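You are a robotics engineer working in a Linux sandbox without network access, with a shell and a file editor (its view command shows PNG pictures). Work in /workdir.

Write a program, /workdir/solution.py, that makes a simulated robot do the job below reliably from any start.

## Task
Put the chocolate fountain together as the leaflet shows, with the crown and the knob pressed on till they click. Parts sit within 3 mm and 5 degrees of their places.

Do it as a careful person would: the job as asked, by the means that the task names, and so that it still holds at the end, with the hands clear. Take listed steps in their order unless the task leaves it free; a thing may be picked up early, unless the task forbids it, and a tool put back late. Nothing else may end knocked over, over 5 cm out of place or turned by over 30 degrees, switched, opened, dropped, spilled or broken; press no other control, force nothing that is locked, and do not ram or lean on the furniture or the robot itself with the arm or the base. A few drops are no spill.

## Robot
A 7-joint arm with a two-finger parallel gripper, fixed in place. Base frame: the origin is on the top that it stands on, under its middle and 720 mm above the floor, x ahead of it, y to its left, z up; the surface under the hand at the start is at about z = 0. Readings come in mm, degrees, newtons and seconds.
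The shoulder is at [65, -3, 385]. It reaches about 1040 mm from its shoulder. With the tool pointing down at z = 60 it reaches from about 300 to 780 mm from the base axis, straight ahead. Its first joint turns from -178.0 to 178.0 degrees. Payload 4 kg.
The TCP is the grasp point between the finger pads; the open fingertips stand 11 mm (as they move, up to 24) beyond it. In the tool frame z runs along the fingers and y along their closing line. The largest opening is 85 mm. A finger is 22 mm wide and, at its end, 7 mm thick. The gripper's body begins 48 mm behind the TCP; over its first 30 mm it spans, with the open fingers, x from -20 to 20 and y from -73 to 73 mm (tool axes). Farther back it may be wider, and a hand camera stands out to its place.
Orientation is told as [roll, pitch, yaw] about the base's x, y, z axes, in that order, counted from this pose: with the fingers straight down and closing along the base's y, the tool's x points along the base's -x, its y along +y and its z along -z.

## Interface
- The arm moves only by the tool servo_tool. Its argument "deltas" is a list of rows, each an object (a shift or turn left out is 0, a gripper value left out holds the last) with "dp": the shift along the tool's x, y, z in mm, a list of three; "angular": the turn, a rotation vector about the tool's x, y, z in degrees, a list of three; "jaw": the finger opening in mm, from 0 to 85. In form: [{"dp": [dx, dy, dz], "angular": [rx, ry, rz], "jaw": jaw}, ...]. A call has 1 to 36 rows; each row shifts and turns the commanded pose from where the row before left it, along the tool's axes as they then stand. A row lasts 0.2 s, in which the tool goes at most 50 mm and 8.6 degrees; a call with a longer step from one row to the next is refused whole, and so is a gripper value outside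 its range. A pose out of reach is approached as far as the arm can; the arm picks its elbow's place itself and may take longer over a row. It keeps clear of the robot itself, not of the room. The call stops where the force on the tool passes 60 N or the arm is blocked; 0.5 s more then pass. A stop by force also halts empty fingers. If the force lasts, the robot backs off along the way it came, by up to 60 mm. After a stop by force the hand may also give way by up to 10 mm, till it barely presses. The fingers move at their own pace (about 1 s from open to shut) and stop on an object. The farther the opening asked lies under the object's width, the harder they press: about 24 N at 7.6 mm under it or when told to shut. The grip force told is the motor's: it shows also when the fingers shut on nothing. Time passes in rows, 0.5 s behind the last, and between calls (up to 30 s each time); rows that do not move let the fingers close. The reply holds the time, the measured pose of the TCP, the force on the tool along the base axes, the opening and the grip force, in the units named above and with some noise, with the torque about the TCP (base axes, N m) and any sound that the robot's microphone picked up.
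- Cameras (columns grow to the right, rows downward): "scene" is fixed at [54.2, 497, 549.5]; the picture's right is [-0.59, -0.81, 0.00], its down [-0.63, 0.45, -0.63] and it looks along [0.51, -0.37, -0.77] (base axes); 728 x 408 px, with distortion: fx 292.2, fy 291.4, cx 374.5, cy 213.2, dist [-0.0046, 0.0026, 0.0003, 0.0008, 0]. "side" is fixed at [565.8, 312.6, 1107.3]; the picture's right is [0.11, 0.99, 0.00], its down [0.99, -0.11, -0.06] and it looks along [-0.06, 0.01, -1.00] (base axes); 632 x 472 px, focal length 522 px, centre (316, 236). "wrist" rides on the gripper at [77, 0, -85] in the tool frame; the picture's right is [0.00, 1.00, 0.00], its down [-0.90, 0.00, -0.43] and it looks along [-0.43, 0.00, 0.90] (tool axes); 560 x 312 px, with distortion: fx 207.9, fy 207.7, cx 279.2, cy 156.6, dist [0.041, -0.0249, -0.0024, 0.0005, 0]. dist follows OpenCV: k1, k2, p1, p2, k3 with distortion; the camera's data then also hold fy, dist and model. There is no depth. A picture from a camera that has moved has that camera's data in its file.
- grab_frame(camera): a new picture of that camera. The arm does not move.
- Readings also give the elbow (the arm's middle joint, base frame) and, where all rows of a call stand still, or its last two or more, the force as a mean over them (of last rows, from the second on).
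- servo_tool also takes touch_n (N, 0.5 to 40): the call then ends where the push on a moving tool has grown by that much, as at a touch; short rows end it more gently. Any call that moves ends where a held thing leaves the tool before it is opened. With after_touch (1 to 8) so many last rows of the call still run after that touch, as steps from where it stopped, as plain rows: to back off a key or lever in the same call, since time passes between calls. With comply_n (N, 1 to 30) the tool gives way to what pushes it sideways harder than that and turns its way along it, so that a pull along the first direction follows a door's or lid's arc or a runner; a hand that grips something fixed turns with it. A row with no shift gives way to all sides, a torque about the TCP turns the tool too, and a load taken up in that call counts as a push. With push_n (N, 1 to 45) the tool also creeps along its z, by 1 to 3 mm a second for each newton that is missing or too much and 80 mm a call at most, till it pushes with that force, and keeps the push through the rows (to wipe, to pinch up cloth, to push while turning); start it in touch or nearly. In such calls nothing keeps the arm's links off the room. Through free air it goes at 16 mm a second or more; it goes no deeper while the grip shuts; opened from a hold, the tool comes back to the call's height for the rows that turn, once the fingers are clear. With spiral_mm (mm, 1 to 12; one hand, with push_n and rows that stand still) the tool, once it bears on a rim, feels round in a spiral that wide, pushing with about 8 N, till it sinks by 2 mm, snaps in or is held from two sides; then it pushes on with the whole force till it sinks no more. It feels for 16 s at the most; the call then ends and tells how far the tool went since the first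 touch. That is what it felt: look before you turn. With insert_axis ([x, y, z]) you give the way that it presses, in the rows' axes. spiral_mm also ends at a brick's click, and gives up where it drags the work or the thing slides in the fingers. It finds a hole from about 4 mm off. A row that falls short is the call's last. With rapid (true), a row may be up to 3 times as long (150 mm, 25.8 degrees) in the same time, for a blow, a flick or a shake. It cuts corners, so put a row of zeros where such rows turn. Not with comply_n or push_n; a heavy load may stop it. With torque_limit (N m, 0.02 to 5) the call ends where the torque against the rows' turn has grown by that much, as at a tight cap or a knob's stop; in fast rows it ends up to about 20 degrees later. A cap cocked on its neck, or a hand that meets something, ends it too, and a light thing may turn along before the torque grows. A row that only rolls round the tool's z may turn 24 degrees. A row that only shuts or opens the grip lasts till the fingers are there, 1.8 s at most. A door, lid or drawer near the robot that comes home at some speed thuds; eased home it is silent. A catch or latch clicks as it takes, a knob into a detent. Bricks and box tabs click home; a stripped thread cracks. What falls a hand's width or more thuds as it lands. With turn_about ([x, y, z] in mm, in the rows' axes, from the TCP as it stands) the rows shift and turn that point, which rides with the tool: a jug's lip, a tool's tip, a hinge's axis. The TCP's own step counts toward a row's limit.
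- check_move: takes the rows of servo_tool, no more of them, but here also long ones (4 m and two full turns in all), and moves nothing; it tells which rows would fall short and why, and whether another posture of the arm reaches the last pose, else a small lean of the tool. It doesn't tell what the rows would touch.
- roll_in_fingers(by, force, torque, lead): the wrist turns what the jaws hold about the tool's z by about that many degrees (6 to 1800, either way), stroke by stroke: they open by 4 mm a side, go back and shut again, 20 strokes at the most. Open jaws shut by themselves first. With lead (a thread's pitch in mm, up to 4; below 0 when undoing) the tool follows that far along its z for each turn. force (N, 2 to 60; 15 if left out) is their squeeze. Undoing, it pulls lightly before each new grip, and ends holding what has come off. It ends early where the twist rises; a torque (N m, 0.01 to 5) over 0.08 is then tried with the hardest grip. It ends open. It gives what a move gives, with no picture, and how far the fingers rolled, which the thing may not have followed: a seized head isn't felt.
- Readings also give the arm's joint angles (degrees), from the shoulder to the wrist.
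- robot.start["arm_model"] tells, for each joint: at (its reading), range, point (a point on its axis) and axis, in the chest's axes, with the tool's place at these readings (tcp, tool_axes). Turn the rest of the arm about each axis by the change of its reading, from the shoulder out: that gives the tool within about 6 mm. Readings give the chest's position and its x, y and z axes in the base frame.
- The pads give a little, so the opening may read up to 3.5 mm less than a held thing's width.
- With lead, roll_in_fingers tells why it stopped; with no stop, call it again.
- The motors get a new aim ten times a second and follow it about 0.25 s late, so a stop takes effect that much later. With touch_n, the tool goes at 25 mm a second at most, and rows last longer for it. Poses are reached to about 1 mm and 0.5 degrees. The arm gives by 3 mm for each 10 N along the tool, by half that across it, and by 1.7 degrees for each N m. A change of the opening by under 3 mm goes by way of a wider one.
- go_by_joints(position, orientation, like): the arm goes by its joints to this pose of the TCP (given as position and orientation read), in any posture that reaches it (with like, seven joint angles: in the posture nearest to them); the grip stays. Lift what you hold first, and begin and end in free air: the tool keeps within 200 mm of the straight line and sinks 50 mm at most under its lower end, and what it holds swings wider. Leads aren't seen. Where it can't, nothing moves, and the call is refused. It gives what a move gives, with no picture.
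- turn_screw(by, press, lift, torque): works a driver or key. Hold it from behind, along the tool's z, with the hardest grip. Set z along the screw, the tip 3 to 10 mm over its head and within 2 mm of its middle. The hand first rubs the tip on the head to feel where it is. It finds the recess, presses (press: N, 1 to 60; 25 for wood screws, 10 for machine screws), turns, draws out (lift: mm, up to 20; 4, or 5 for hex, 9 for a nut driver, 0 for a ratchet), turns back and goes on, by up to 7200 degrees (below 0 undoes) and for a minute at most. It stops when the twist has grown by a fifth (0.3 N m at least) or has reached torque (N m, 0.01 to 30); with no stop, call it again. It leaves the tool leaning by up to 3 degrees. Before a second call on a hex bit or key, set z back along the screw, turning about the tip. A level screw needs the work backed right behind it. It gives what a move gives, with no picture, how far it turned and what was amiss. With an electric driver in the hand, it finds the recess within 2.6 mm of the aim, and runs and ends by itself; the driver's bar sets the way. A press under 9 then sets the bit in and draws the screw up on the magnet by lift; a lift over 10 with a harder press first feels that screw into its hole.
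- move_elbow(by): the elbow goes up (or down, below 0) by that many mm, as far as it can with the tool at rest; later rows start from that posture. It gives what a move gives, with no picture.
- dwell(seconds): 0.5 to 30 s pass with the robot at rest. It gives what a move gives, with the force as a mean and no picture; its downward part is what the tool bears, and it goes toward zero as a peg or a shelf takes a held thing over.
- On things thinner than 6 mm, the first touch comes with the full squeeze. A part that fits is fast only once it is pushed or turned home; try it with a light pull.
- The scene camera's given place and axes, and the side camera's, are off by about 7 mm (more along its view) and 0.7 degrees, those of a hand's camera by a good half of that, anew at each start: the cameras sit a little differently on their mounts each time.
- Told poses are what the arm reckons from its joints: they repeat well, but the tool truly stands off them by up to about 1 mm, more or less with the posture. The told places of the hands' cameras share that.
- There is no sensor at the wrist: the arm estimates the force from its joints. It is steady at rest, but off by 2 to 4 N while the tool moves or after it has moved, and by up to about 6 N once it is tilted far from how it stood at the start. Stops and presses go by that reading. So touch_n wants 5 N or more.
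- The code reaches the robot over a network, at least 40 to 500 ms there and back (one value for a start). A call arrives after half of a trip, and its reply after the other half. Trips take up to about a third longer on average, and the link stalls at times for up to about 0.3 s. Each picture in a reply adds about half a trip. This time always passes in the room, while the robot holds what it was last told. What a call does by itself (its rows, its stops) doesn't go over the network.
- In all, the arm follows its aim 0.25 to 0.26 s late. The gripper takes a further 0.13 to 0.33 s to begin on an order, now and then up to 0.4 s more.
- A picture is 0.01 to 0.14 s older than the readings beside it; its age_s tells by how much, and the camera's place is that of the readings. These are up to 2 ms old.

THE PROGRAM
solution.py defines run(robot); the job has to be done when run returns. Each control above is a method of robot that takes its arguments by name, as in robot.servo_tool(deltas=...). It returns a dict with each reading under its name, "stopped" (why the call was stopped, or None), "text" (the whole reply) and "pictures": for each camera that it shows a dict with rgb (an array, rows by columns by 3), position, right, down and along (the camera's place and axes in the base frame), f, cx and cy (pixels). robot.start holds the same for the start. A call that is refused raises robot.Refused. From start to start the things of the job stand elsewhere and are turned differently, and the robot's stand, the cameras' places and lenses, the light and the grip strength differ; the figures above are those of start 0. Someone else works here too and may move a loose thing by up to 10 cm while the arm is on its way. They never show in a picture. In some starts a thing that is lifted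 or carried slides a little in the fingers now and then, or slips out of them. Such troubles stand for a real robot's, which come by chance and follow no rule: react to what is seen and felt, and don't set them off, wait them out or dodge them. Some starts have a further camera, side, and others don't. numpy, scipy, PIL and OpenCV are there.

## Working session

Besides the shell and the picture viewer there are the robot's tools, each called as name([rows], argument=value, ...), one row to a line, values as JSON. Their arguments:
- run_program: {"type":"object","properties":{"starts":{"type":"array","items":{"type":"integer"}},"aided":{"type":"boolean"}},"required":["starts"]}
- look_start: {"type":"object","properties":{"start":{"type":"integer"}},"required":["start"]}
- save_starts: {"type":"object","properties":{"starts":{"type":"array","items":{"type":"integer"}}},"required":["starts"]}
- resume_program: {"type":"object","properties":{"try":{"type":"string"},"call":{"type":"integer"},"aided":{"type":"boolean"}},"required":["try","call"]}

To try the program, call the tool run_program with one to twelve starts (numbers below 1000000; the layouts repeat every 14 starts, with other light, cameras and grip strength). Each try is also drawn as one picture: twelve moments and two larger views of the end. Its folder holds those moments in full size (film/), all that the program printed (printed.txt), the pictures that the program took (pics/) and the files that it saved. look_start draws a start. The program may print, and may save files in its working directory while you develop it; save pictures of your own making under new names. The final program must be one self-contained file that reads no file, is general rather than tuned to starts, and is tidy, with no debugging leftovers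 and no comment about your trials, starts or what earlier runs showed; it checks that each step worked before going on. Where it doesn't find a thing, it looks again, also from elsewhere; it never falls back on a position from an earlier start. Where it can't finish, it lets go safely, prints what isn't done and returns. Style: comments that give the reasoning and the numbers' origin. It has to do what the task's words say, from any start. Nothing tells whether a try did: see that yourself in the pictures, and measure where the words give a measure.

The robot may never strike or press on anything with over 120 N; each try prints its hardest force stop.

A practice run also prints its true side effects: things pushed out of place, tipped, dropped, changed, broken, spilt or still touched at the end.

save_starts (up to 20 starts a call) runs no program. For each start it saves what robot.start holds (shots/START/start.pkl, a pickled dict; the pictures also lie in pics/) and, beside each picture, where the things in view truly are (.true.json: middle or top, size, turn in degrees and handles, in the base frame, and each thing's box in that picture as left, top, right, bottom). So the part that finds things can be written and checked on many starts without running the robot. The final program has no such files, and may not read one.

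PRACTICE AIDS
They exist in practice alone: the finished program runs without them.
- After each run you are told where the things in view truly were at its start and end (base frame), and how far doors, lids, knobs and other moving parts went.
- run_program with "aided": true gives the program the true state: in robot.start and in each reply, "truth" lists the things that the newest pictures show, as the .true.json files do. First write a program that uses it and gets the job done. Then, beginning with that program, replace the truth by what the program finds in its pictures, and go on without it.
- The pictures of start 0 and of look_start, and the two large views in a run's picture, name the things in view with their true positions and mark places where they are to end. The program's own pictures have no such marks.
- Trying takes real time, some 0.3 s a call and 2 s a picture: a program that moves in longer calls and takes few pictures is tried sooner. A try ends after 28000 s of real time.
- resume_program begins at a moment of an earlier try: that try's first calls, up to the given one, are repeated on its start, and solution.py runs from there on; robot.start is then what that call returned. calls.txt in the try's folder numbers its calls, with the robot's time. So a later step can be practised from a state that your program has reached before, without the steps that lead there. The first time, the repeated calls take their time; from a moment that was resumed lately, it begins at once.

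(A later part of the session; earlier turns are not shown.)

run_program(starts=[40,42,44,50,51,52,53,54,55,56,57,58], aided=true)

```text
start 40: the program ran to its end; ended at 439 s after 262 calls; force stops 0; side effects: none; picture: runs/017_start40/film.png
truly, at the start (base frame, mm): chocolate fountain base middle [438.0, 380.0, 43.0], turned 59.0 degrees; fountain basin middle [359.0, 48.0, 27.0], turned 92.0 degrees; fountain auger middle [505.0, 31.0, 92.0], turned 92.0 degrees; fountain tower middle [507.0, -40.0, 92.0], turned 92.0 degrees; largest fountain tier middle [344.0, 597.0, 22.0], turned 87.0 degrees; large fountain tier middle [494.0, 718.0, 22.0], turned 87.0 degrees; small fountain tier middle [488.0, 580.0, 22.0], turned 87.0 degrees; smallest fountain tier middle [345.0, 737.0, 22.0], turned 87.0 degrees; fountain crown middle [502.0, 95.0, 21.0], turned 92.0 degrees; control knob middle [500.0, 162.0, 19.0], turned 92.0 degrees; leaflet middle [126.0, 382.0, 133.0], turned 91.0 degrees
truly, at the end (base frame, mm): chocolate fountain base middle [438.0, 380.0, 43.0], turned 59.0 degrees; fountain basin middle [411.0, 396.0, 78.0], turned 95.0 degrees; fountain auger middle [411.0, 396.0, 155.0], turned 54.0 degrees; fountain tower middle [411.0, 396.0, 147.0], turned 153.0 degrees; largest fountain tier middle [411.0, 396.0, 113.0], turned 71.0 degrees; large fountain tier middle [411.0, 396.0, 141.0], turned 75.0 degrees; small fountain tier middle [411.0, 396.0, 169.0], turned 126.0 degrees; smallest fountain tier middle [411.0, 396.0, 197.0], turned 45.0 degrees; fountain crown middle [411.0, 396.0, 233.0], turned 100.0 degrees; control knob middle [507.0, 339.0, 40.0], turned 43.0 degrees; blue drying board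 middle [404.0, 49.0, 12.0], turned 92.0 degrees; leaflet middle [126.0, 382.0, 133.0], turned 91.0 degrees; teal drying board middle [416.0, 653.0, 5.0], turned 87.0 degrees
(slid 3) b0 a-0 t1 l-0 l1 s-0 s1 c0 k-1 | calls 262 sim 439

start 42: the program ran to its end; ended at 664 s after 347 calls; force stops 0; side effects: none; picture: runs/017_start42/film.png
truly, at the start (base frame, mm): chocolate fountain base middle [380.0, 332.0, 43.0], turned 81.0 degrees; fountain basin middle [370.0, 55.0, 27.0], turned 90.0 degrees; fountain auger middle [515.0, 33.0, 92.0], turned 90.0 degrees; fountain tower middle [515.0, -38.0, 92.0], turned 90.0 degrees; largest fountain tier middle [345.0, 573.0, 22.0], turned 97.0 degrees; large fountain tier middle [474.0, 718.0, 22.0], turned 97.0 degrees; small fountain tier middle [491.0, 581.0, 22.0], turned 97.0 degrees; smallest fountain tier middle [324.0, 712.0, 22.0], turned 97.0 degrees; fountain crown middle [515.0, 98.0, 21.0], turned 90.0 degrees; control knob middle [515.0, 165.0, 19.0], turned 90.0 degrees; leaflet middle [106.0, 423.0, 133.0], turned 88.0 degrees
truly, at the end (base frame, mm): chocolate fountain base middle [380.0, 332.0, 43.0], turned 81.0 degrees; fountain basin middle [348.0, 337.0, 78.0], turned 119.0 degrees; fountain auger middle [349.0, 337.0, 155.0], turned 81.0 degrees; fountain tower middle [347.0, 337.0, 147.0], turned 139.0 degrees; largest fountain tier middle [347.0, 337.0, 113.0], turned 61.0 degrees; large fountain tier middle [347.0, 337.0, 141.0], turned 118.0 degrees; small fountain tier middle [347.0, 337.0, 169.0], turned 75.0 degrees; smallest fountain tier middle [347.0, 337.0, 197.0], turned 33.0 degrees; fountain crown middle [347.0, 337.0, 233.0], turned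 98.0 degrees; control knob middle [459.0, 320.0, 40.0], turned 61.0 degrees; blue drying board middle [415.0, 55.0, 12.0], turned 90.0 degrees; leaflet middle [106.0, 423.0, 133.0], turned 88.0 degrees; teal drying board middle [408.0, 641.0, 5.0], turned 97.0 degrees
look_for smallest tier 192
smallest tier: the smallest tier slipped out of the fingers
look_for smallest tier 225
smallest tier: the smallest tier slipped out of the fingers
look_for smallest tier 256
b-1 a-0 t-0 l0 l0 s0 s1 c0 k-1 | calls 347 sim 664

start 44: the program ran to its end; ended at 1357 s after 582 calls; force stops 0; side effects: none; picture: runs/017_start44/film.png
truly, at the start (base frame, mm): chocolate fountain base middle [420.0, 346.0, 43.0], turned 71.0 degrees; fountain basin middle [369.0, 53.0, 27.0], turned 93.0 degrees; fountain auger middle [514.0, 38.0, 92.0], turned 93.0 degrees; fountain tower middle [518.0, -32.0, 92.0], turned 93.0 degrees; largest fountain tier middle [327.0, 602.0, 22.0], turned 84.0 degrees; large fountain tier middle [484.0, 714.0, 22.0], turned 84.0 degrees; small fountain tier middle [470.0, 577.0, 22.0], turned 84.0 degrees; smallest fountain tier middle [336.0, 741.0, 22.0], turned 84.0 degrees; fountain crown middle [511.0, 103.0, 21.0], turned 93.0 degrees; control knob middle [508.0, 170.0, 19.0], turned 93.0 degrees; blue drying board middle [413.0, 56.0, 12.0], turned 93.0 degrees
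truly, at the end (base frame, mm): chocolate fountain base middle [420.0, 346.0, 43.0], turned 71.0 degrees; fountain basin middle [389.0, 357.0, 78.0], turned 113.0 degrees; fountain auger middle [379.0, 261.0, 12.0], turned -117.0 degrees; fountain tower middle [518.0, -32.0, 92.0], turned 93.0 degrees; largest fountain tier middle [327.0, 602.0, 22.0], turned 84.0 degrees; large fountain tier middle [484.0, 714.0, 22.0], turned 84.0 degrees; small fountain tier middle [470.0, 577.0, 22.0], turned 84.0 degrees; smallest fountain tier middle [336.0, 741.0, 22.0], turned 84.0 degrees; fountain crown middle [511.0, 103.0, 21.0], turned 93.0 degrees; control knob middle [508.0, 170.0, 19.0], turned 93.0 degrees; blue drying board middle [413.0, 56.0, 12.0], turned 93.0 degrees
auger: the auger slipped out of the fingers
look_for auger 73
auger: the auger is nowhere to be seen
look_for auger 140
auger: the auger is nowhere to be seen
look_for auger 215
auger: the auger is nowhere to be seen
look_for auger 288
auger: the auger is nowhere to be seen
look_for auger 355
auger: the auger is nowhere to be seen
look_for auger 428
auger: the auger is nowhere to be seen
look_for auger 511
auger: the auger is nowhere to be seen
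Giving up: the auger could not be fitted. Not fitted: auger, tower, largest tier, large tier, small tier, smallest tier, crown, knob
b0 | calls 582 sim 1357

start 50: the program ran to its end; ended at 469 s after 291 calls; force stops 0; side effects: none; picture: runs/017_start50/film.png
truly, at the start (base frame, mm): chocolate fountain base middle [424.0, 361.0, 43.0], turned 94.0 degrees; fountain basin middle [365.0, 53.0, 27.0], turned 90.0 degrees; fountain auger middle [510.0, 32.0, 92.0], turned 90.0 degrees; fountain tower middle [510.0, -39.0, 92.0], turned 90.0 degrees; largest fountain tier middle [335.0, 570.0, 22.0], turned 93.0 degrees; large fountain tier middle [474.0, 705.0, 22.0], turned 93.0 degrees; small fountain tier middle [481.0, 567.0, 22.0], turned 93.0 degrees; smallest fountain tier middle [324.0, 710.0, 22.0], turned 93.0 degrees; fountain crown middle [510.0, 97.0, 21.0], turned 90.0 degrees; control knob middle [510.0, 164.0, 19.0], turned 90.0 degrees; blue drying board middle [410.0, 54.0, 12.0], turned 90.0 degrees
truly, at the end (base frame, mm): chocolate fountain base middle [424.0, 361.0, 43.0], turned 94.0 degrees; fountain basin middle [391.0, 359.0, 78.0], turned 131.0 degrees; fountain auger middle [392.0, 359.0, 155.0], turned 94.0 degrees; fountain tower middle [391.0, 360.0, 147.0], turned 152.0 degrees; largest fountain tier middle [390.0, 360.0, 113.0], turned 11.0 degrees; large fountain tier middle [390.0, 359.0, 141.0], turned 92.0 degrees; small fountain tier middle [391.0, 360.0, 169.0], turned 122.0 degrees; smallest fountain tier middle [391.0, 360.0, 197.0], turned 41.0 degrees; fountain crown middle [391.0, 360.0, 233.0], turned 99.0 degrees; control knob middle [504.0, 366.0, 40.0], turned 81.0 degrees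; teal drying board middle [403.0, 633.0, 5.0], turned 93.0 degrees; blue drying board middle [410.0, 54.0, 12.0], turned 90.0 degrees; leaflet middle [109.0, 409.0, 133.0], turned 92.0 degrees
b0 a10 a14 a14 a11 a1 t0 l1 l1 s1 s1 c0 k-0 | calls 291 sim 469

start 51: the program ran to its end; ended at 473 s after 269 calls; force stops 0; side effects: none; picture: runs/017_start51/film.png
truly, at the start (base frame, mm): chocolate fountain base middle [383.0, 338.0, 43.0], turned 107.0 degrees; fountain basin middle [359.0, 54.0, 27.0], turned 93.0 degrees; fountain auger middle [505.0, 39.0, 92.0], turned 93.0 degrees; fountain tower middle [508.0, -32.0, 92.0], turned 93.0 degrees; largest fountain tier middle [341.0, 590.0, 22.0], turned 86.0 degrees; large fountain tier middle [495.0, 707.0, 22.0], turned 86.0 degrees; small fountain tier middle [485.0, 570.0, 22.0], turned 86.0 degrees; smallest fountain tier middle [346.0, 730.0, 22.0], turned 86.0 degrees; fountain crown middle [501.0, 104.0, 21.0], turned 93.0 degrees; control knob middle [498.0, 171.0, 19.0], turned 93.0 degrees; blue drying board middle [404.0, 56.0, 12.0], turned 93.0 degrees
truly, at the end (base frame, mm): chocolate fountain base middle [383.0, 338.0, 43.0], turned 107.0 degrees; fountain basin middle [353.0, 329.0, 78.0], turned 143.0 degrees; fountain auger middle [353.0, 328.0, 155.0], turned 104.0 degrees; fountain tower middle [352.0, 328.0, 147.0], turned 142.0 degrees; largest fountain tier middle [352.0, 329.0, 113.0], turned 56.0 degrees; large fountain tier middle [352.0, 328.0, 141.0], turned 105.0 degrees; small fountain tier middle [352.0, 328.0, 169.0], turned 124.0 degrees; smallest fountain tier middle [352.0, 328.0, 197.0], turned 75.0 degrees; fountain crown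 middle [352.0, 328.0, 233.0], turned 102.0 degrees; control knob middle [460.0, 362.0, 40.0], turned 93.0 degrees; leaflet middle [115.0, 388.0, 133.0], turned 86.0 degrees; teal drying board middle [415.0, 645.0, 5.0], turned 86.0 degrees; blue drying board middle [404.0, 56.0, 12.0], turned 93.0 degrees
b0 a1 t1 l-0 l28 l1 s1 s1 c0 k-0 | calls 269 sim 473

start 52: the program ran to its end; ended at 510 s after 263 calls; force stops 0; side effects: none; picture: runs/017_start52/film.png
truly, at the start (base frame, mm): chocolate fountain base middle [442.0, 350.0, 43.0], turned 104.0 degrees; fountain basin middle [370.0, 54.0, 27.0], turned 91.0 degrees; fountain auger middle [515.0, 35.0, 92.0], turned 91.0 degrees; fountain tower middle [517.0, -36.0, 92.0], turned 91.0 degrees; largest fountain tier middle [343.0, 611.0, 22.0], turned 90.0 degrees; large fountain tier middle [489.0, 738.0, 22.0], turned 90.0 degrees; small fountain tier middle [488.0, 600.0, 22.0], turned 90.0 degrees; smallest fountain tier middle [339.0, 751.0, 22.0], turned 90.0 degrees; fountain crown middle [514.0, 100.0, 21.0], turned 91.0 degrees; control knob middle [513.0, 167.0, 19.0], turned 91.0 degrees; blue drying board middle [415.0, 55.0, 12.0], turned 91.0 degrees; leaflet middle [117.0, 465.0, 133.0], turned 100.0 degrees
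truly, at the end (base frame, mm): chocolate fountain base middle [442.0, 349.0, 43.0], turned 104.0 degrees; fountain basin middle [411.0, 342.0, 78.0], turned 139.0 degrees; fountain auger middle [411.0, 342.0, 155.0], turned 105.0 degrees; fountain tower middle [412.0, 341.0, 147.0], turned 130.0 degrees; largest fountain tier middle [411.0, 341.0, 113.0], turned -1.0 degrees; large fountain tier middle [411.0, 341.0, 141.0], turned 59.0 degrees; small fountain tier middle [412.0, 341.0, 169.0], turned 70.0 degrees; smallest fountain tier middle [412.0, 341.0, 197.0], turned 16.0 degrees; fountain crown middle [412.0, 341.0, 233.0], turned 89.0 degrees; control knob middle [520.0, 369.0, 40.0], turned 92.0 degrees; teal drying board middle [414.0, 671.0, 5.0], turned 90.0 degrees; blue drying board middle [415.0, 55.0, 12.0], turned 91.0 degrees
b-0 a1 t0 l-0 l1 s1 s1 c0 k-0 | calls 263 sim 509

start 53: the program ran to its end; ended at 483 s after 277 calls; force stops 0; side effects: none; picture: runs/017_start53/film.png
truly, at the start (base frame, mm): chocolate fountain base middle [391.0, 375.0, 43.0], turned 87.0 degrees; fountain basin middle [355.0, 57.0, 27.0], turned 90.0 degrees; fountain auger middle [500.0, 36.0, 92.0], turned 90.0 degrees; fountain tower middle [501.0, -35.0, 92.0], turned 90.0 degrees; largest fountain tier middle [337.0, 551.0, 22.0], turned 96.0 degrees; large fountain tier middle [467.0, 694.0, 22.0], turned 96.0 degrees; small fountain tier middle [483.0, 557.0, 22.0], turned 96.0 degrees; smallest fountain tier middle [317.0, 689.0, 22.0], turned 96.0 degrees; fountain crown middle [499.0, 101.0, 21.0], turned 90.0 degrees; control knob middle [499.0, 168.0, 19.0], turned 90.0 degrees; leaflet middle [115.0, 456.0,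 133.0], turned 96.0 degrees; teal drying board middle [400.0, 618.0, 5.0], turned 96.0 degrees
truly, at the end (base frame, mm): chocolate fountain base middle [391.0, 375.0, 43.0], turned 87.0 degrees; fountain basin middle [359.0, 377.0, 78.0], turned 120.0 degrees; fountain auger middle [359.0, 377.0, 155.0], turned 87.0 degrees; fountain tower middle [359.0, 377.0, 147.0], turned 139.0 degrees; largest fountain tier middle [359.0, 376.0, 113.0], turned 4.0 degrees; large fountain tier middle [360.0, 377.0, 141.0], turned 107.0 degrees; small fountain tier middle [360.0, 377.0, 169.0], turned 155.0 degrees; smallest fountain tier middle [359.0, 377.0, 197.0], turned 46.0 degrees; fountain crown middle [359.0, 377.0, 233.0], turned 99.0 degrees; control knob middle [471.0, 371.0, 40.0], turned 71.0 degrees; teal drying board middle [400.0, 618.0, 5.0], turned 96.0 degrees; leaflet middle [115.0, 456.0, 133.0], turned 96.0 degrees; blue drying board middle [400.0, 57.0, 12.0], turned 90.0 degrees
b9 b-0 a-0 t1 l0 l1 s1 s1 c1 k-0 | calls 277 sim 483

start 54: the program ran to its end; ended at 444 s after 270 calls; force stops 0; side effects: none; picture: runs/017_start54/film.png
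truly, at the start (base frame, mm): chocolate fountain base middle [438.0, 380.0, 43.0], turned 59.0 degrees; fountain basin middle [359.0, 48.0, 27.0], turned 92.0 degrees; fountain auger middle [505.0, 31.0, 92.0], turned 92.0 degrees; fountain tower middle [507.0, -40.0, 92.0], turned 92.0 degrees; largest fountain tier middle [344.0, 597.0, 22.0], turned 87.0 degrees; large fountain tier middle [494.0, 718.0, 22.0], turned 87.0 degrees; small fountain tier middle [488.0, 580.0, 22.0], turned 87.0 degrees; smallest fountain tier middle [345.0, 737.0, 22.0], turned 87.0 degrees; fountain crown middle [502.0, 95.0, 21.0], turned 92.0 degrees; control knob middle [500.0, 162.0, 19.0], turned 92.0 degrees; leaflet middle [126.0, 382.0, 133.0], turned 91.0 degrees; teal drying board middle [416.0, 653.0, 5.0], turned 87.0 degrees; blue drying board middle [404.0, 49.0, 12.0], turned 92.0 degrees
truly, at the end (base frame, mm): chocolate fountain base middle [438.0, 380.0, 43.0], turned 59.0 degrees; fountain basin middle [411.0, 397.0, 78.0], turned 101.0 degrees; fountain auger middle [411.0, 396.0, 155.0], turned 56.0 degrees; fountain tower middle [411.0, 397.0, 147.0], turned 153.0 degrees; largest fountain tier middle [410.0, 397.0, 113.0], turned 76.0 degrees; large fountain tier middle [411.0, 397.0, 141.0], turned 76.0 degrees; small fountain tier middle [411.0, 397.0, 169.0], turned 134.0 degrees; smallest fountain tier middle [411.0, 398.0, 197.0], turned 46.0 degrees; fountain crown middle [411.0, 397.0, 233.0], turned 100.0 degrees; control knob middle [507.0, 340.0, 40.0], turned 43.0 degrees; blue drying board middle [404.0, 49.0, 12.0], turned 92.0 degrees; leaflet middle [126.0, 382.0, 133.0], turned 91.0 degrees; teal drying board middle [416.0, 653.0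, 5.0], turned 87.0 degrees
b-0 a-0 t0 l1 l1 s1 s1 c1 k0 | calls 270 sim 444

start 55: the program ran to its end; ended at 465 s after 267 calls; force stops 0; side effects: none; picture: runs/017_start55/film.png
truly, at the start (base frame, mm): chocolate fountain base middle [384.0, 335.0, 43.0], turned 87.0 degrees; fountain basin middle [361.0, 36.0, 27.0], turned 97.0 degrees; fountain auger middle [507.0, 32.0, 92.0], turned 97.0 degrees; fountain tower middle [516.0, -38.0, 92.0], turned 97.0 degrees; largest fountain tier middle [330.0, 600.0, 22.0], turned 94.0 degrees; large fountain tier middle [467.0, 736.0, 22.0], turned 94.0 degrees; small fountain tier middle [476.0, 599.0, 22.0], turned 94.0 degrees; smallest fountain tier middle [316.0, 739.0, 22.0], turned 94.0 degrees; fountain crown middle [499.0, 97.0, 21.0], turned 97.0 degrees; control knob middle [490.0, 163.0, 19.0], turned 97.0 degrees; blue drying board middle [405.0, 42.0, 12.0], turned 97.0 degrees
truly, at the end (base frame, mm): chocolate fountain base middle [384.0, 335.0, 43.0], turned 87.0 degrees; fountain basin middle [352.0, 337.0, 78.0], turned 127.0 degrees; fountain auger middle [353.0, 337.0, 155.0], turned 85.0 degrees; fountain tower middle [352.0, 336.0, 147.0], turned 147.0 degrees; largest fountain tier middle [352.0, 336.0, 113.0], turned 54.0 degrees; large fountain tier middle [351.0, 336.0, 141.0], turned 113.0 degrees; small fountain tier middle [352.0, 336.0, 169.0], turned 63.0 degrees; smallest fountain tier middle [351.0, 336.0, 197.0], turned -7.0 degrees; fountain crown middle [352.0, 336.0, 233.0], turned 95.0 degrees; control knob middle [464.0, 331.0, 40.0], turned 77.0 degrees; leaflet middle [128.0, 437.0, 133.0], turned 92.0 degrees; blue drying board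 middle [405.0, 42.0, 12.0], turned 97.0 degrees; teal drying board middle [396.0, 664.0, 5.0], turned 94.0 degrees
b0 a-0 t0 l0 l1 s1 s0 c1 k-1 | calls 267 sim 465

start 56: the program ran to its end; ended at 567 s after 287 calls; force stops 0; side effects: none; picture: runs/017_start56/film.png
truly, at the start (base frame, mm): chocolate fountain base middle [380.0, 332.0, 43.0], turned 81.0 degrees; fountain basin middle [370.0, 55.0, 27.0], turned 90.0 degrees; fountain auger middle [515.0, 33.0, 92.0], turned 90.0 degrees; fountain tower middle [515.0, -38.0, 92.0], turned 90.0 degrees; largest fountain tier middle [345.0, 573.0, 22.0], turned 97.0 degrees; large fountain tier middle [474.0, 718.0, 22.0], turned 97.0 degrees; small fountain tier middle [491.0, 581.0, 22.0], turned 97.0 degrees; smallest fountain tier middle [324.0, 712.0, 22.0], turned 97.0 degrees; fountain crown middle [515.0, 98.0, 21.0], turned 90.0 degrees; control knob middle [515.0, 165.0, 19.0], turned 90.0 degrees; leaflet middle [106.0, 423.0, 133.0], turned 88.0 degrees; blue drying board middle [415.0, 55.0, 12.0], turned 90.0 degrees
truly, at the end (base frame, mm): chocolate fountain base middle [380.0, 332.0, 43.0], turned 81.0 degrees; fountain basin middle [349.0, 337.0, 78.0], turned 119.0 degrees; fountain auger middle [348.0, 337.0, 155.0], turned 82.0 degrees; fountain tower middle [348.0, 337.0, 147.0], turned 140.0 degrees; largest fountain tier middle [348.0, 337.0, 113.0], turned 120.0 degrees; large fountain tier middle [348.0, 337.0, 141.0], turned 117.0 degrees; small fountain tier middle [348.0, 338.0, 169.0], turned 75.0 degrees; smallest fountain tier middle [348.0, 337.0, 197.0], turned 5.0 degrees; fountain crown middle [348.0, 337.0, 233.0], turned 99.0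 degrees; control knob middle [459.0, 320.0, 40.0], turned 61.0 degrees; blue drying board middle [415.0, 55.0, 12.0], turned 90.0 degrees; leaflet middle [106.0, 423.0, 133.0], turned 88.0 degrees; teal drying board middle [408.0, 641.0, 5.0], turned 97.0 degrees
look_for largest tier 116
b-1 a0 t-0 l-0 l1 s1 s1 c0 k-1 | calls 287 sim 567

start 57: the program ran to its end; ended at 513 s after 269 calls; force stops 0; side effects: none; picture: runs/017_start57/film.png
truly, at the start (base frame, mm): chocolate fountain base middle [410.0, 362.0, 43.0], turned 60.0 degrees; fountain basin middle [369.0, 46.0, 27.0], turned 93.0 degrees; fountain auger middle [515.0, 31.0, 92.0], turned 93.0 degrees; fountain tower middle [519.0, -40.0, 92.0], turned 93.0 degrees; largest fountain tier middle [345.0, 601.0, 22.0], turned 87.0 degrees; large fountain tier middle [496.0, 722.0, 22.0], turned 87.0 degrees; small fountain tier middle [489.0, 584.0, 22.0], turned 87.0 degrees; smallest fountain tier middle [347.0, 741.0, 22.0], turned 87.0 degrees; fountain crown middle [512.0, 96.0, 21.0], turned 93.0 degrees; control knob middle [509.0, 163.0, 19.0], turned 93.0 degrees; leaflet middle [137.0, 477.0, 133.0], turned 94.0 degrees
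truly, at the end (base frame, mm): chocolate fountain base middle [410.0, 362.0, 43.0], turned 60.0 degrees; fountain basin middle [383.0, 378.0, 78.0], turned 102.0 degrees; fountain auger middle [382.0, 378.0, 155.0], turned 55.0 degrees; fountain tower middle [383.0, 377.0, 147.0], turned 142.0 degrees; largest fountain tier middle [383.0, 377.0, 113.0], turned -3.0 degrees; large fountain tier middle [382.0, 377.0, 141.0], turned 66.0 degrees; small fountain tier middle [383.0, 377.0, 169.0], turned 106.0 degrees; smallest fountain tier middle [382.0, 377.0, 197.0], turned 46.0 degrees; fountain crown middle [383.0, 377.0, 233.0], turned 102.0 degrees; control knob middle [479.0, 322.0, 40.0], turned 44.0 degrees; blue drying board middle [414.0, 48.0, 12.0], turned 93.0 degrees; leaflet middle [137.0, 477.0, 133.0], turned 94.0 degrees; teal drying board middle [418.0, 658.0, 5.0], turned 87.0 degrees
b-0 a0 t0 l1 l2 s1 s2 c0 k-0 | calls 269 sim 513

start 58: the program ran to its end; ended at 867 s after 552 calls; force stops 0; side effects: none; picture: runs/017_start58/film.png
truly, at the start (base frame, mm): chocolate fountain base middle [420.0, 346.0, 43.0], turned 71.0 degrees; fountain basin middle [369.0, 53.0, 27.0], turned 93.0 degrees; fountain auger middle [514.0, 38.0, 92.0], turned 93.0 degrees; fountain tower middle [518.0, -32.0, 92.0], turned 93.0 degrees; largest fountain tier middle [327.0, 602.0, 22.0], turned 84.0 degrees; large fountain tier middle [484.0, 714.0, 22.0], turned 84.0 degrees; small fountain tier middle [470.0, 577.0, 22.0], turned 84.0 degrees; smallest fountain tier middle [336.0, 741.0, 22.0], turned 84.0 degrees; fountain crown middle [511.0, 103.0, 21.0], turned 93.0 degrees; control knob middle [508.0, 170.0,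 19.0], turned 93.0 degrees; blue drying board middle [413.0, 56.0, 12.0], turned 93.0 degrees
truly, at the end (base frame, mm): chocolate fountain base middle [420.0, 346.0, 43.0], turned 71.0 degrees; fountain basin middle [390.0, 356.0, 78.0], turned 112.0 degrees; fountain auger middle [390.0, 356.0, 155.0], turned 66.0 degrees; fountain tower middle [390.0, 357.0, 147.0], turned 144.0 degrees; largest fountain tier middle [390.0, 357.0, 113.0], turned 65.0 degrees; large fountain tier middle [390.0, 356.0, 141.0], turned 51.0 degrees; small fountain tier middle [390.0, 357.0, 169.0], turned 106.0 degrees; smallest fountain tier middle [390.0, 357.0, 197.0], turned 46.0 degrees; fountain crown middle [390.0, 357.0, 233.0], turned 92.0 degrees; control knob middle [496.0, 320.0, 40.0], turned 53.0 degrees; blue drying board middle [413.0, 56.0, 12.0], turned 93.0 degrees; teal drying board middle [403.0, 654.0, 5.0], turned 84.0 degrees
auger: the auger does not go home
auger: the auger does not go home
look_for largest tier 324
large tier: the large tier slipped out of the fingers
look_for large tier 379
small tier: the small tier slipped out of the fingers
look_for small tier 435
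b-0 (slid 5) a5 a4 a14 a15 a15 a15 a15 a15 a15 a14 a14 a14 a4 a3 a11 a10 a11 a11 a11 a12 a11 a11 a11 a11 a11 a13 a13 a12 a12 a13 a16 (slid 3) a2 t1 l-0 l0 (slid 4) s0 s0 c0 k-0 | calls 552 sim 866
```

```bash
cd /workdir && sed -n '/FETCH auger/,/LOOK_FOR/p' runs/017_start44/log.txt | cut -c1-230 | head -60
```

```text
FETCH auger
  #54 t123 step[0.0 0.0 249.3] {} p[390.6 358.3 400.3] err[-0.2 -0.5 0.3] [0.0 0.0 0.0] F[0 -1 -1] w44.9  [57 26 16 75 -6 81 -12]
  #57 t127 step[115.3 -261.3 -142.5] {'pace': 48, 'jaw': 85} p[515.2 38.2 277.4] err[-0.5 -0.2 -0.6] [0.0 0.3 0.1] F[-2 -0 -1] w84.8  [14 28 13 96 -7 58 12]
  #58 LOOK
      fit tower [58] q0.77 n146 sh1.00 [518.4 -31.7 7.9] tilt[0.1 -0.1] d[-0.3 0.9 -0.6] TRUE[518.0 -32.0] z[9.0, 174.0] yaw3.0 tilt0
      fit tower [58] q0.77 n146 sh1.00 [518.7 -31.8 8.0] tilt[0.0 0.0] d[0.0 0.8 -0.0] TRUE[518.0 -32.0] z[9.0, 174.0] yaw3.0 tilt0
      fit tower [58] q0.58 n143 sh1.00 [516.7 -34.1 -0.6] tilt[0.0 0.0] d[-2.0 -1.5 0.1] TRUE[518.0 -32.0] z[9.0, 174.0] yaw3.0 tilt0
      fit auger [58] q0.81 n39 sh1.00 [515.2 39.1 8.3] tilt[-0.0 0.1] d[-0.5 0.7 0.3] TRUE[514.0 38.0] z[9.0, 175.0] yaw3.0 tilt0
      fit auger [58] q0.81 n39 sh1.00 [515.0 39.3 8.0] tilt[0.0 0.0] d[-0.7 0.9 0.0] TRUE[514.0 38.0] z[9.0, 175.0] yaw3.0 tilt0
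      fit auger [58] q0.53 n39 sh1.00 [513.9 38.9 -0.7] tilt[0.0 0.0] d[-1.8 0.5 0.0] TRUE[514.0 38.0] z[9.0, 175.0] yaw3.0 tilt0
  #59 t130 step[-0.2 1.1 -55.4] {'jaw': 27.6} p[514.6 40.2 222.4] err[-0.4 0.9 0.4] [-0.0 -0.4 0.2] F[-1 -0 0] w27.6  
  #60 LOOK
      fit auger [60] q0.73 n48 sh1.00 [515.1 38.8 8.2] tilt[0.0 0.1] d[0.1 -0.5 0.2] TRUE[514.0 38.0] z[9.0, 175.0] yaw3.0 tilt0
      fit auger [60] q0.73 n48 sh1.00 [515.1 38.9 8.0] tilt[0.0 0.0] d[0.0 -0.4 0.0] TRUE[514.0 38.0] z[9.0, 175.0] yaw3.0 tilt0
      fit auger [60] q0.49 n46 sh1.00 [513.3 38.3 -0.7] tilt[0.0 0.0] d[-1.7 -1.0 0.0] TRUE[514.0 38.0] z[9.0, 175.0] yaw3.0 tilt0
  #61 t133 step[0.5 -1.3 -38.4] {'pace': 10, 'touch': 10} p[515.2 38.4 183.0] err[0.1 -0.5 -1.0] [-0.1 0.1 0.2] F[-2 -1 0] w27.6  
  #62 t135 step[-0.1 0.5 -11.0] {'pace': 5, 'touch': 10} p[514.8 39.3 172.0] err[-0.3 0.4 0.0] [-0.1 0.1 -0.3] F[-1 -1 -2] w27.6  
  #63 LOOK
      fit auger [63] q0.72 n65 sh1.00 [515.3 39.1 8.0] tilt[0.0 -0.1] d[0.2 0.3 -0.0] TRUE[514.0 38.0] z[9.0, 175.0] yaw3.0 tilt0
      fit auger [63] q0.73 n65 sh1.00 [515.3 39.0 8.0] tilt[0.0 0.0] d[0.3 0.1 0.0] TRUE[514.0 38.0] z[9.0, 175.0] yaw3.0 tilt0
      fit auger [63] q0.58 n60 sh1.00 [513.4 38.4 -0.6] tilt[0.0 0.0] d[-1.6 -0.5 0.1] TRUE[514.0 38.0] z[9.0, 175.0] yaw3.0 tilt0
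      fit auger [60, 63] q0.72 n113 sh1.00 [515.2 39.0 7.8] tilt[-0.1 -0.1] d[-0.1 0.0 -0.3] TRUE[514.0 38.0] z[9.0, 175.0] yaw3.0 tilt0
      fit auger [60, 63] q0.71 n113 sh1.00 [515.2 39.0 8.0] tilt[0.0 0.0] d[-0.1 -0.1 -0.0] TRUE[514.0 38.0] z[9.0, 175.0] yaw3.0 tilt0
      fit auger [60, 63] q0.50 n106 sh1.00 [514.9 38.9 -0.6] tilt[0.0 0.0] d[-0.5 -0.2 0.1] TRUE[514.0 38.0] z[9.0, 175.0] yaw3.0 tilt0
  #64 grip 0 w10.0 g30.6 moved[0.0 0.0 0.3] F[-1 -1 -2]
  #65 t139 step[0.0 0.0 25.0] {'pace': 8} p[515.4 39.4 197.3] err[0.6 0.1 0.0] [0.0 0.0 0.0] F[0 1 -2] w10.0  
TAKEN auger az 10 [0.6 0.0 164.3] tilt[-0.1 0.1]
      STOPPED stopped in row 15: the held thing left the tool; the commanded pose is now the measured one
  #67 t144 step[-220.5 143.2 2.0] {'pace': 18, 'jaw': None} p[326.7 161.6 199.1] err[31.8 -21.0 -0.2] [-0.0 -0.2 3.0] F[-1 -0 -1] w0.0 stopped in row 15: the held thing left the tool; the command [45 21 18 129 -12 32 -27]
  #68 grip 28.0 w27.9 g0.1 moved[-0.3 0.3 -0.1] F[-1 -0 -2]
TROUBLE the auger slipped out of the fingers
  #69 t148 step[0.0 0.0 201.0] {} p[326.5 161.2 400.2] err[0.1 -0.7 0.2] [0.1 -0.1 0.0] F[-1 -1 -1] w27.9  [50 1 20 107 -0 72 -39]
INSPECT
  #71 t154 step[14.9 49.6 -141.5] {'pace': 48, 'jaw': 85} p[414.7 349.6 278.7] err[0.0 -0.1 0.7] [0.3 -0.3 0.2] F[-1 -0 0] w85.2  [52 32 13 88 -8 61 -57]
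  #72 t156 step[-0.0 0.1 -119.4] {} p[415.1 349.2 158.7] err[0.4 -0.5 -0.6] [-0.3 0.2 -0.1] F[-1 -0 -1] w85.2  [51 42 11 94 -10 44 -55]
  #73 LOOK
      fit basin [73] q0.59 n161 sh0.82 [390.2 358.3 59.2] tilt[0.0 0.0] d[-0.9 0.6 -0.1] TRUE[389.0 357.0] z[60.0, 96.0] yaw23.0 tilt0
      fit base [73] q0.72 n60 sh0.32 [390.3 358.3 -0.5] tilt[0.0 0.0] d[0.1 -0.1 0.2] yaw-19.2 TRUE[389.7 356.4] z[0.0, 85.0] yaw-19.0 tilt0
LOOK_FOR auger
```

```bash
cd /workdir && sed -n '/FETCH auger/,/FETCH tower/p' runs/017_start58/log.txt | grep -E 'GAP|HELD|TAKEN|TROUBLE|fit (base|basin)|INSPECT' | cut -c1-200 | head -110
```

```text
TAKEN auger az 10 [-0.6 0.0 164.8] tilt[0.2 -0.0]
   HELD [1.2 -0.1 160.1] change [1.8 -0.1 -4.7] [0.0 0.7 0.0]
      fit basin [69] q0.55 n177 sh0.90 [391.4 355.4 59.7] tilt[0.0 0.0] d[1.2 -1.0 0.4] TRUE[390.0 356.0] z[60.0, 96.0] yaw22.0 tilt0
      fit base [69] q0.71 n51 sh0.28 [391.4 355.4 -0.7] tilt[0.0 0.0] d[-0.1 0.0 -0.0] yaw-18.5 TRUE[389.7 356.4] z[0.0, 85.0] yaw-19.0 tilt0
   HELD [0.2 -0.1 160.0] change [-0.9 -0.1 -0.1] [0.0 -0.3 -0.0]
      fit basin [71] q0.58 n167 sh0.85 [391.9 355.5 59.9] tilt[0.0 0.0] d[0.5 0.0 0.6] TRUE[390.0 356.0] z[60.0, 96.0] yaw22.0 tilt0
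      fit base [71] q0.90 n34 sh0.18 [391.9 355.5 -0.6] tilt[0.0 0.0] d[0.0 0.0 0.1] yaw-18.5 TRUE[389.7 356.4] z[0.0, 85.0] yaw-19.0 tilt0
   GAP 4.6 az -11.397457927818287 off [0.0 0.0 0.0] lateral [0.6 1.0]
   HELD [-0.4 -0.3 160.2] change [-0.6 -0.2 0.1] [0.0 -0.3 -0.0]
      fit basin [76] q0.57 n166 sh0.85 [391.9 355.8 60.0] tilt[0.0 0.0] d[0.0 0.4 0.7] TRUE[390.0 356.0] z[60.0, 96.0] yaw22.0 tilt0
      fit base [76] q0.76 n37 sh0.19 [391.9 355.8 -0.6] tilt[0.0 0.0] d[-0.0 0.0 0.1] yaw-18.6 TRUE[389.7 356.4] z[0.0, 85.0] yaw-19.0 tilt0
   GAP 4.3 az -2.3974579278182873 off [0.0 0.0 0.0] lateral [0.0 0.7]
   HELD [0.3 -0.5 160.5] change [0.7 -0.2 0.4] [0.0 0.1 0.0]
      fit basin [81] q0.62 n165 sh0.84 [391.8 355.7 59.9] tilt[0.0 0.0] d[-0.0 -0.1 0.6] TRUE[390.0 356.0] z[60.0, 96.0] yaw22.0 tilt0
      fit base [81] q0.88 n36 sh0.19 [391.8 355.7 -0.6] tilt[0.0 0.0] d[-0.0 -0.0 0.1] yaw-18.5 TRUE[389.7 356.4] z[0.0, 85.0] yaw-19.0 tilt0
   GAP 14.5 az -20.397457927818287 off [0.0 0.0 0.0] lateral [0.1 0.4]
   HELD [0.8 0.0 160.3] change [0.5 0.5 -0.2] [-0.2 0.2 0.0]
      fit basin [88] q0.59 n164 sh0.84 [391.9 355.5 59.9] tilt[0.0 0.0] d[0.1 -0.3 0.6] TRUE[390.0 356.0] z[60.0, 96.0] yaw22.0 tilt0
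      fit base [88] q0.87 n36 sh0.19 [391.9 355.5 -0.6] tilt[0.0 0.0] d[0.0 0.0 0.1] yaw-18.5 TRUE[389.7 356.4] z[0.0, 85.0] yaw-19.0 tilt0
   GAP 14.8 az -20.397457927818287 off [0.0 0.0 0.0] lateral [0.8 0.4]
   HELD [0.2 0.4 160.3] change [-0.6 0.4 -0.0] [-0.1 -0.2 0.0]
      fit basin [93] q0.60 n164 sh0.84 [391.6 355.8 59.9] tilt[0.0 0.0] d[-0.3 0.4 0.6] TRUE[390.0 356.0] z[60.0, 96.0] yaw22.0 tilt0
      fit base [93] q0.87 n36 sh0.19 [391.6 355.8 -0.7] tilt[0.0 0.0] d[0.0 0.0 0.0] yaw-18.5 TRUE[389.7 356.4] z[0.0, 85.0] yaw-19.0 tilt0
   GAP 14.5 az -20.397457927818287 off [1.0 -0.2 0.0] lateral [1.5 -0.0]
   HELD [-0.6 0.1 160.5] change [-0.8 -0.3 0.2] [0.0 -0.4 0.0]
      fit basin [99] q0.61 n165 sh0.84 [391.7 355.8 59.9] tilt[0.0 0.0] d[0.1 -0.0 0.6] TRUE[390.0 356.0] z[60.0, 96.0] yaw22.0 tilt0
      fit base [99] q0.83 n36 sh0.19 [391.7 355.8 -0.7] tilt[0.0 0.0] d[0.0 0.0 0.0] yaw-18.5 TRUE[389.7 356.4] z[0.0, 85.0] yaw-19.0 tilt0
   GAP 14.5 az -20.397457927818287 off [-1.0 0.2 0.0] lateral [0.1 -0.1]
   HELD [1.1 -0.6 159.9] change [1.7 -0.7 -0.5] [0.2 0.8 -0.0]
      fit basin [104] q0.55 n162 sh0.83 [391.7 355.8 59.8] tilt[0.0 0.0] d[0.0 -0.1 0.5] TRUE[390.0 356.0] z[60.0, 96.0] yaw22.0 tilt0
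      fit base [104] q0.86 n35 sh0.18 [391.7 355.8 -0.6] tilt[0.0 0.0] d[0.0 0.0 0.1] yaw-18.4 TRUE[389.7 356.4] z[0.0, 85.0] yaw-19.0 tilt0
   GAP 14.8 az -20.397457927818287 off [0.2 1.0 0.0] lateral [0.5 0.9]
   HELD [1.8 0.1 159.6] change [0.6 0.7 -0.3] [-0.2 0.3 0.0]
      fit basin [111] q0.61 n167 sh0.85 [392.0 355.7 59.9] tilt[0.0 0.0] d[0.3 -0.0 0.6] TRUE[390.0 356.0] z[60.0, 96.0] yaw22.0 tilt0
      fit base [111] q0.86 n36 sh0.19 [392.0 355.7 -0.7] tilt[0.0 0.0] d[-0.0 -0.0 0.0] yaw-18.5 TRUE[389.7 356.4] z[0.0, 85.0] yaw-19.0 tilt0
   GAP 15.2 az -20.397457927818287 off [-0.2 -1.0 0.0] lateral [-0.3 -0.3]
   HELD [3.1 -0.0 159.8] change [1.3 -0.2 0.2] [0.1 0.5 -0.0]
      fit basin [118] q0.63 n165 sh0.84 [391.6 355.7 60.0] tilt[0.0 0.0] d[-0.4 -0.1 0.7] TRUE[390.0 356.0] z[60.0, 96.0] yaw22.0 tilt0
      fit base [118] q0.82 n35 sh0.18 [391.6 355.7 -0.6] tilt[0.0 0.0] d[-0.0 -0.0 0.1] yaw-18.6 TRUE[389.7 356.4] z[0.0, 85.0] yaw-19.0 tilt0
   GAP 15.0 az -20.397457927818287 off [2.0 -0.4 0.0] lateral [2.5 -0.1]
   HELD [1.7 0.3 160.2] change [-1.4 0.4 0.4] [-0.1 -0.7 0.0]
      fit basin [125] q0.58 n166 sh0.85 [391.9 355.6 59.8] tilt[0.0 0.0] d[0.4 -0.1 0.5] TRUE[390.0 356.0] z[60.0, 96.0] yaw22.0 tilt0
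      fit base [125] q0.85 n33 sh0.17 [391.9 355.6 -0.6] tilt[0.0 0.0] d[-0.0 -0.0 0.1] yaw-18.5 TRUE[389.7 356.4] z[0.0, 85.0] yaw-19.0 tilt0
   GAP 14.3 az -20.397457927818287 off [-2.0 0.4 0.0] lateral [-1.4 0.1]
   HELD [3.5 0.4 160.5] change [1.8 0.1 0.3] [-0.0 0.5 -0.0]
      fit basin [131] q0.60 n164 sh0.84 [391.6 355.4 59.8] tilt[0.0 0.0] d[-0.3 -0.2 0.5] TRUE[390.0 356.0] z[60.0, 96.0] yaw22.0 tilt0
      fit base [131] q0.85 n35 sh0.18 [391.6 355.4 -0.7] tilt[0.0 0.0] d[-0.0 -0.0 0.0] yaw-18.5 TRUE[389.7 356.4] z[0.0, 85.0] yaw-19.0 tilt0
   GAP 13.9 az -20.397457927818287 off [0.4 2.0 0.0] lateral [0.8 1.4]
   HELD [3.1 0.3 160.6] change [-0.3 -0.2 0.1] [0.0 -0.1 0.0]
      fit basin [138] q0.57 n166 sh0.85 [391.6 355.7 59.9] tilt[0.0 0.0] d[-0.1 0.3 0.6] TRUE[390.0 356.0] z[60.0, 96.0] yaw22.0 tilt0
      fit base [138] q0.83 n33 sh0.17 [391.6 355.7 -0.7] tilt[0.0 0.0] d[-0.0 -0.0 0.0] yaw-18.6 TRUE[389.7 356.4] z[0.0, 85.0] yaw-19.0 tilt0
   GAP 14.0 az -20.397457927818287 off [-0.4 -2.0 0.0] lateral [-0.6 -0.7]
TROUBLE the auger does not go home
INSPECT
      fit basin [147] q0.59 n151 sh0.77 [391.5 355.6 59.8] tilt[0.0 0.0] d[-0.0 -0.1 0.5] TRUE[390.0 356.0] z[60.0, 96.0] yaw22.0 tilt0
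      fit base [147] q0.70 n60 sh0.32 [391.5 355.6 -0.7] tilt[0.0 0.0] d[-0.0 0.0 -0.0] yaw-18.6 TRUE[389.7 356.4] z[0.0, 85.0] yaw-19.0 tilt0
   HELD [3.5 -0.2 160.7] change [0.3 -0.4 0.1] [0.1 0.1 -0.0]
      fit basin [152] q0.58 n179 sh0.91 [391.8 355.6 59.8] tilt[0.0 0.0] d[0.3 -0.1 0.5] TRUE[390.0 356.0] z[60.0, 96.0] yaw22.0 tilt0
      fit base [152] q0.86 n36 sh0.19 [391.8 355.6 -0.6] tilt[0.0 0.0] d[0.0 0.0 0.1] yaw-18.5 TRUE[389.7 356.4] z[0.0, 85.0] yaw-19.0 tilt0
   HELD [2.9 -0.3 161.8] change [-0.6 -0.1 1.1] [0.0 -0.6 0.0]
      fit basin [154] q0.60 n165 sh0.84 [391.7 355.9 60.0] tilt[0.0 0.0] d[-0.2 0.4 0.7] TRUE[390.0 356.0] z[60.0, 96.0] yaw22.0 tilt0
      fit base [154] q0.89 n33 sh0.17 [391.7 355.9 -0.6] tilt[0.0 0.0] d[0.0 0.0 0.1] yaw-18.5 TRUE[389.7 356.4] z[0.0, 85.0] yaw-19.0 tilt0
   GAP 3.8 az -11.36350350443307 off [0.0 0.0 0.0] lateral [-0.0 -0.0]
   HELD [1.7 0.1 162.1] change [-1.2 0.4 0.3] [-0.1 -0.6 0.0]
      fit basin [159] q0.55 n166 sh0.85 [391.8 355.7 60.0] tilt[0.0 0.0] d[0.1 -0.3 0.7] TRUE[390.0 356.0] z[60.0, 96.0] yaw22.0 tilt0
      fit base [159] q0.78 n36 sh0.19 [391.8 355.7 -0.6] tilt[0.0 0.0] d[-0.0 0.0 0.1] yaw-18.6 TRUE[389.7 356.4] z[0.0, 85.0] yaw-19.0 tilt0
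   GAP 3.5 az -2.3635035044330692 off [0.0 0.0 0.0] lateral [-0.1 0.6]
   HELD [0.8 0.4 164.0] change [-0.9 0.3 1.9] [-0.1 -0.3 0.0]
      fit basin [164] q0.63 n165 sh0.84 [391.6 355.6 59.9] tilt[0.0 0.0] d[-0.2 -0.1 0.6] TRUE[390.0 356.0] z[60.0, 96.0] yaw22.0 tilt0
      fit base [164] q0.87 n35 sh0.18 [391.5 355.6 -0.7] tilt[0.0 0.0] d[-0.0 -0.0 0.0] yaw-18.5 TRUE[389.7 356.4] z[0.0, 85.0] yaw-19.0 tilt0
   GAP 10.6 az -20.36350350443307 off [0.0 0.0 0.0] lateral [-0.3 0.5]
   HELD [0.9 0.4 164.3] change [0.1 -0.0 0.3] [0.0 -0.0 0.0]
      fit basin [170] q0.59 n165 sh0.84 [391.9 355.8 59.9] tilt[0.0 0.0] d[0.3 0.3 0.6] TRUE[390.0 356.0] z[60.0, 96.0] yaw22.0 tilt0
      fit base [170] q0.64 n49 sh0.26 [391.9 355.8 -0.7] tilt[0.0 0.0] d[-0.0 0.0 0.0] yaw-18.5 TRUE[389.7 356.4] z[0.0, 85.0] yaw-19.0 tilt0
   GAP 9.8 az 6.636496495566931 off [0.0 0.0 0.0] lateral [0.9 0.6]
   HELD [-0.9 -0.1 164.1] change [-1.8 -0.4 -0.2] [0.1 -0.5 0.0]
      fit basin [177] q0.63 n168 sh0.86 [391.8 355.9 59.9] tilt[0.0 0.0] d[-0.0 0.0 0.6] TRUE[390.0 356.0] z[60.0, 96.0] yaw22.0 tilt0
      fit base [177] q0.76 n33 sh0.17 [391.8 355.9 -0.6] tilt[0.0 0.0] d[0.0 0.0 0.1] yaw-18.4 TRUE[389.7 356.4] z[0.0, 85.0] yaw-19.0 tilt0
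   GAP 10.7 az -29.36350350443307 off [0.0 0.0 0.0] lateral [-0.2 -0.1]
   HELD [-1.2 0.2 164.1] change [-0.3 0.3 -0.0] [-0.1 -0.1 -0.0]
      fit basin [184] q0.52 n164 sh0.84 [390.6 355.9 59.4] tilt[0.0 0.0] d[-1.2 0.1 0.1] TRUE[390.0 356.0] z[60.0, 96.0] yaw22.0 tilt0
      fit base [184] q0.79 n53 sh0.28 [390.6 355.9 -0.7] tilt[0.0 0.0] d[-0.1 0.0 -0.0] yaw-18.6 TRUE[389.7 356.4] z[0.0, 85.0] yaw-19.0 tilt0
   GAP 10.6 az 15.63649649556693 off [0.0 0.0 0.0] lateral [-0.0 0.2]
   HELD [-0.9 -0.3 164.1] change [0.3 -0.5 -0.0] [0.1 0.2 0.0]
      fit basin [191] q0.58 n165 sh0.84 [391.2 355.3 59.7] tilt[0.0 0.0] d[0.7 -0.6 0.4] TRUE[390.0 356.0] z[60.0, 96.0] yaw22.0 tilt0
      fit base [191] q0.67 n48 sh0.25 [391.2 355.3 -0.7] tilt[0.0 0.0] d[-0.0 0.0 0.0] yaw-18.3 TRUE[389.7 356.4] z[0.0, 85.0] yaw-19.0 tilt0
   GAP 11.1 az -38.36350350443307 off [0.0 0.0 0.0] lateral [-0.2 0.6]
   HELD [-0.5 -0.2 163.7] change [0.4 0.1 -0.4] [-0.0 0.3 -0.0]
      fit basin [198] q0.52 n163 sh0.83 [390.5 355.9 59.3] tilt[0.0 0.0] d[-0.8 0.6 -0.0] TRUE[390.0 356.0] z[60.0, 96.0] yaw22.0 tilt0
      fit base [198] q0.84 n52 sh0.27 [390.5 355.9 -0.6] tilt[0.0 0.0] d[0.0 -0.0 0.1] yaw-18.6 TRUE[389.7 356.4] z[0.0, 85.0] yaw-19.0 tilt0
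   GAP 11.6 az 24.63649649556693 off [0.0 0.0 0.0] lateral [0.8 0.5]
   HELD [-0.1 -0.0 163.8] change [0.4 0.2 0.1] [-0.0 0.1 -0.0]
      fit basin [205] q0.53 n165 sh0.84 [390.6 355.6 59.2] tilt[0.0 0.0] d[0.1 -0.3 -0.1] TRUE[390.0 356.0] z[60.0, 96.0] yaw22.0 tilt0
      fit base [205] q0.87 n51 sh0.27 [390.6 355.6 -0.7] tilt[0.0 0.0] d[-0.0 -0.0 -0.0] yaw-18.5 TRUE[389.7 356.4] z[0.0, 85.0] yaw-19.0 tilt0
   GAP 11.2 az 24.63649649556693 off [0.0 0.0 0.0] lateral [0.8 1.0]
   HELD [-0.1 -0.4 164.4] change [-0.0 -0.4 0.6] [0.1 -0.2 0.0]
      fit basin [210] q0.56 n165 sh0.84 [391.6 355.3 59.7] tilt[0.0 0.0] d[1.0 -0.3 0.4] TRUE[390.0 356.0] z[60.0, 96.0] yaw22.0 tilt0
      fit base [210] q0.60 n50 sh0.26 [391.6 355.3 -0.7] tilt[0.0 0.0] d[-0.0 0.0 0.0] yaw-18.3 TRUE[389.7 356.4] z[0.0, 85.0] yaw-19.0 tilt0
   GAP 10.9 az -47.36350350443307 off [0.0 0.0 0.0] lateral [0.3 0.2]
   HELD [-0.8 -0.3 164.2] change [-0.7 0.1 -0.2] [-0.0 -0.1 -0.0]
      fit basin [215] q0.55 n166 sh0.85 [390.4 355.8 59.3] tilt[0.0 0.0] d[-1.2 0.4 -0.0] TRUE[390.0 356.0] z[60.0, 96.0] yaw22.0 tilt0
      fit base [215] q0.87 n50 sh0.26 [390.4 355.8 -0.8] tilt[0.0 0.0] d[-0.0 -0.0 -0.1] yaw-18.6 TRUE[389.7 356.4] z[0.0, 85.0] yaw-19.0 tilt0
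   GAP 11.0 az 33.63649649556693 off [0.0 0.0 0.0] lateral [1.0 0.6]
   HELD [-0.6 0.1 164.2] change [0.1 0.4 -0.0] [-0.1 0.0 -0.0]
      fit basin [221] q0.52 n165 sh0.84 [390.6 355.6 59.3] tilt[0.0 0.0] d[0.3 -0.2 -0.0] TRUE[390.0 356.0] z[60.0, 96.0] yaw22.0 tilt0
      fit base [221] q0.85 n50 sh0.26 [390.6 355.5 -0.7] tilt[0.0 0.0] d[0.0 -0.0 -0.0] yaw-18.5 TRUE[389.7 356.4] z[0.0, 85.0] yaw-19.0 tilt0
   GAP 11.1 az 33.63649649556693 off [1.0 -0.2 0.0] lateral [1.0 0.6]
   HELD [-0.8 -0.1 164.0] change [-0.2 -0.2 -0.2] [0.1 0.1 0.0]
      fit basin [226] q0.53 n166 sh0.85 [390.7 356.4 59.0] tilt[0.0 0.0] d[0.0 0.8 -0.3] TRUE[390.0 356.0] z[60.0, 96.0] yaw22.0 tilt0
      fit base [226] q0.83 n50 sh0.26 [390.7 356.3 -0.7] tilt[0.0 0.0] d[0.0 -0.0 -0.0] yaw-18.9 TRUE[389.7 356.4] z[0.0, 85.0] yaw-19.0 tilt0
```

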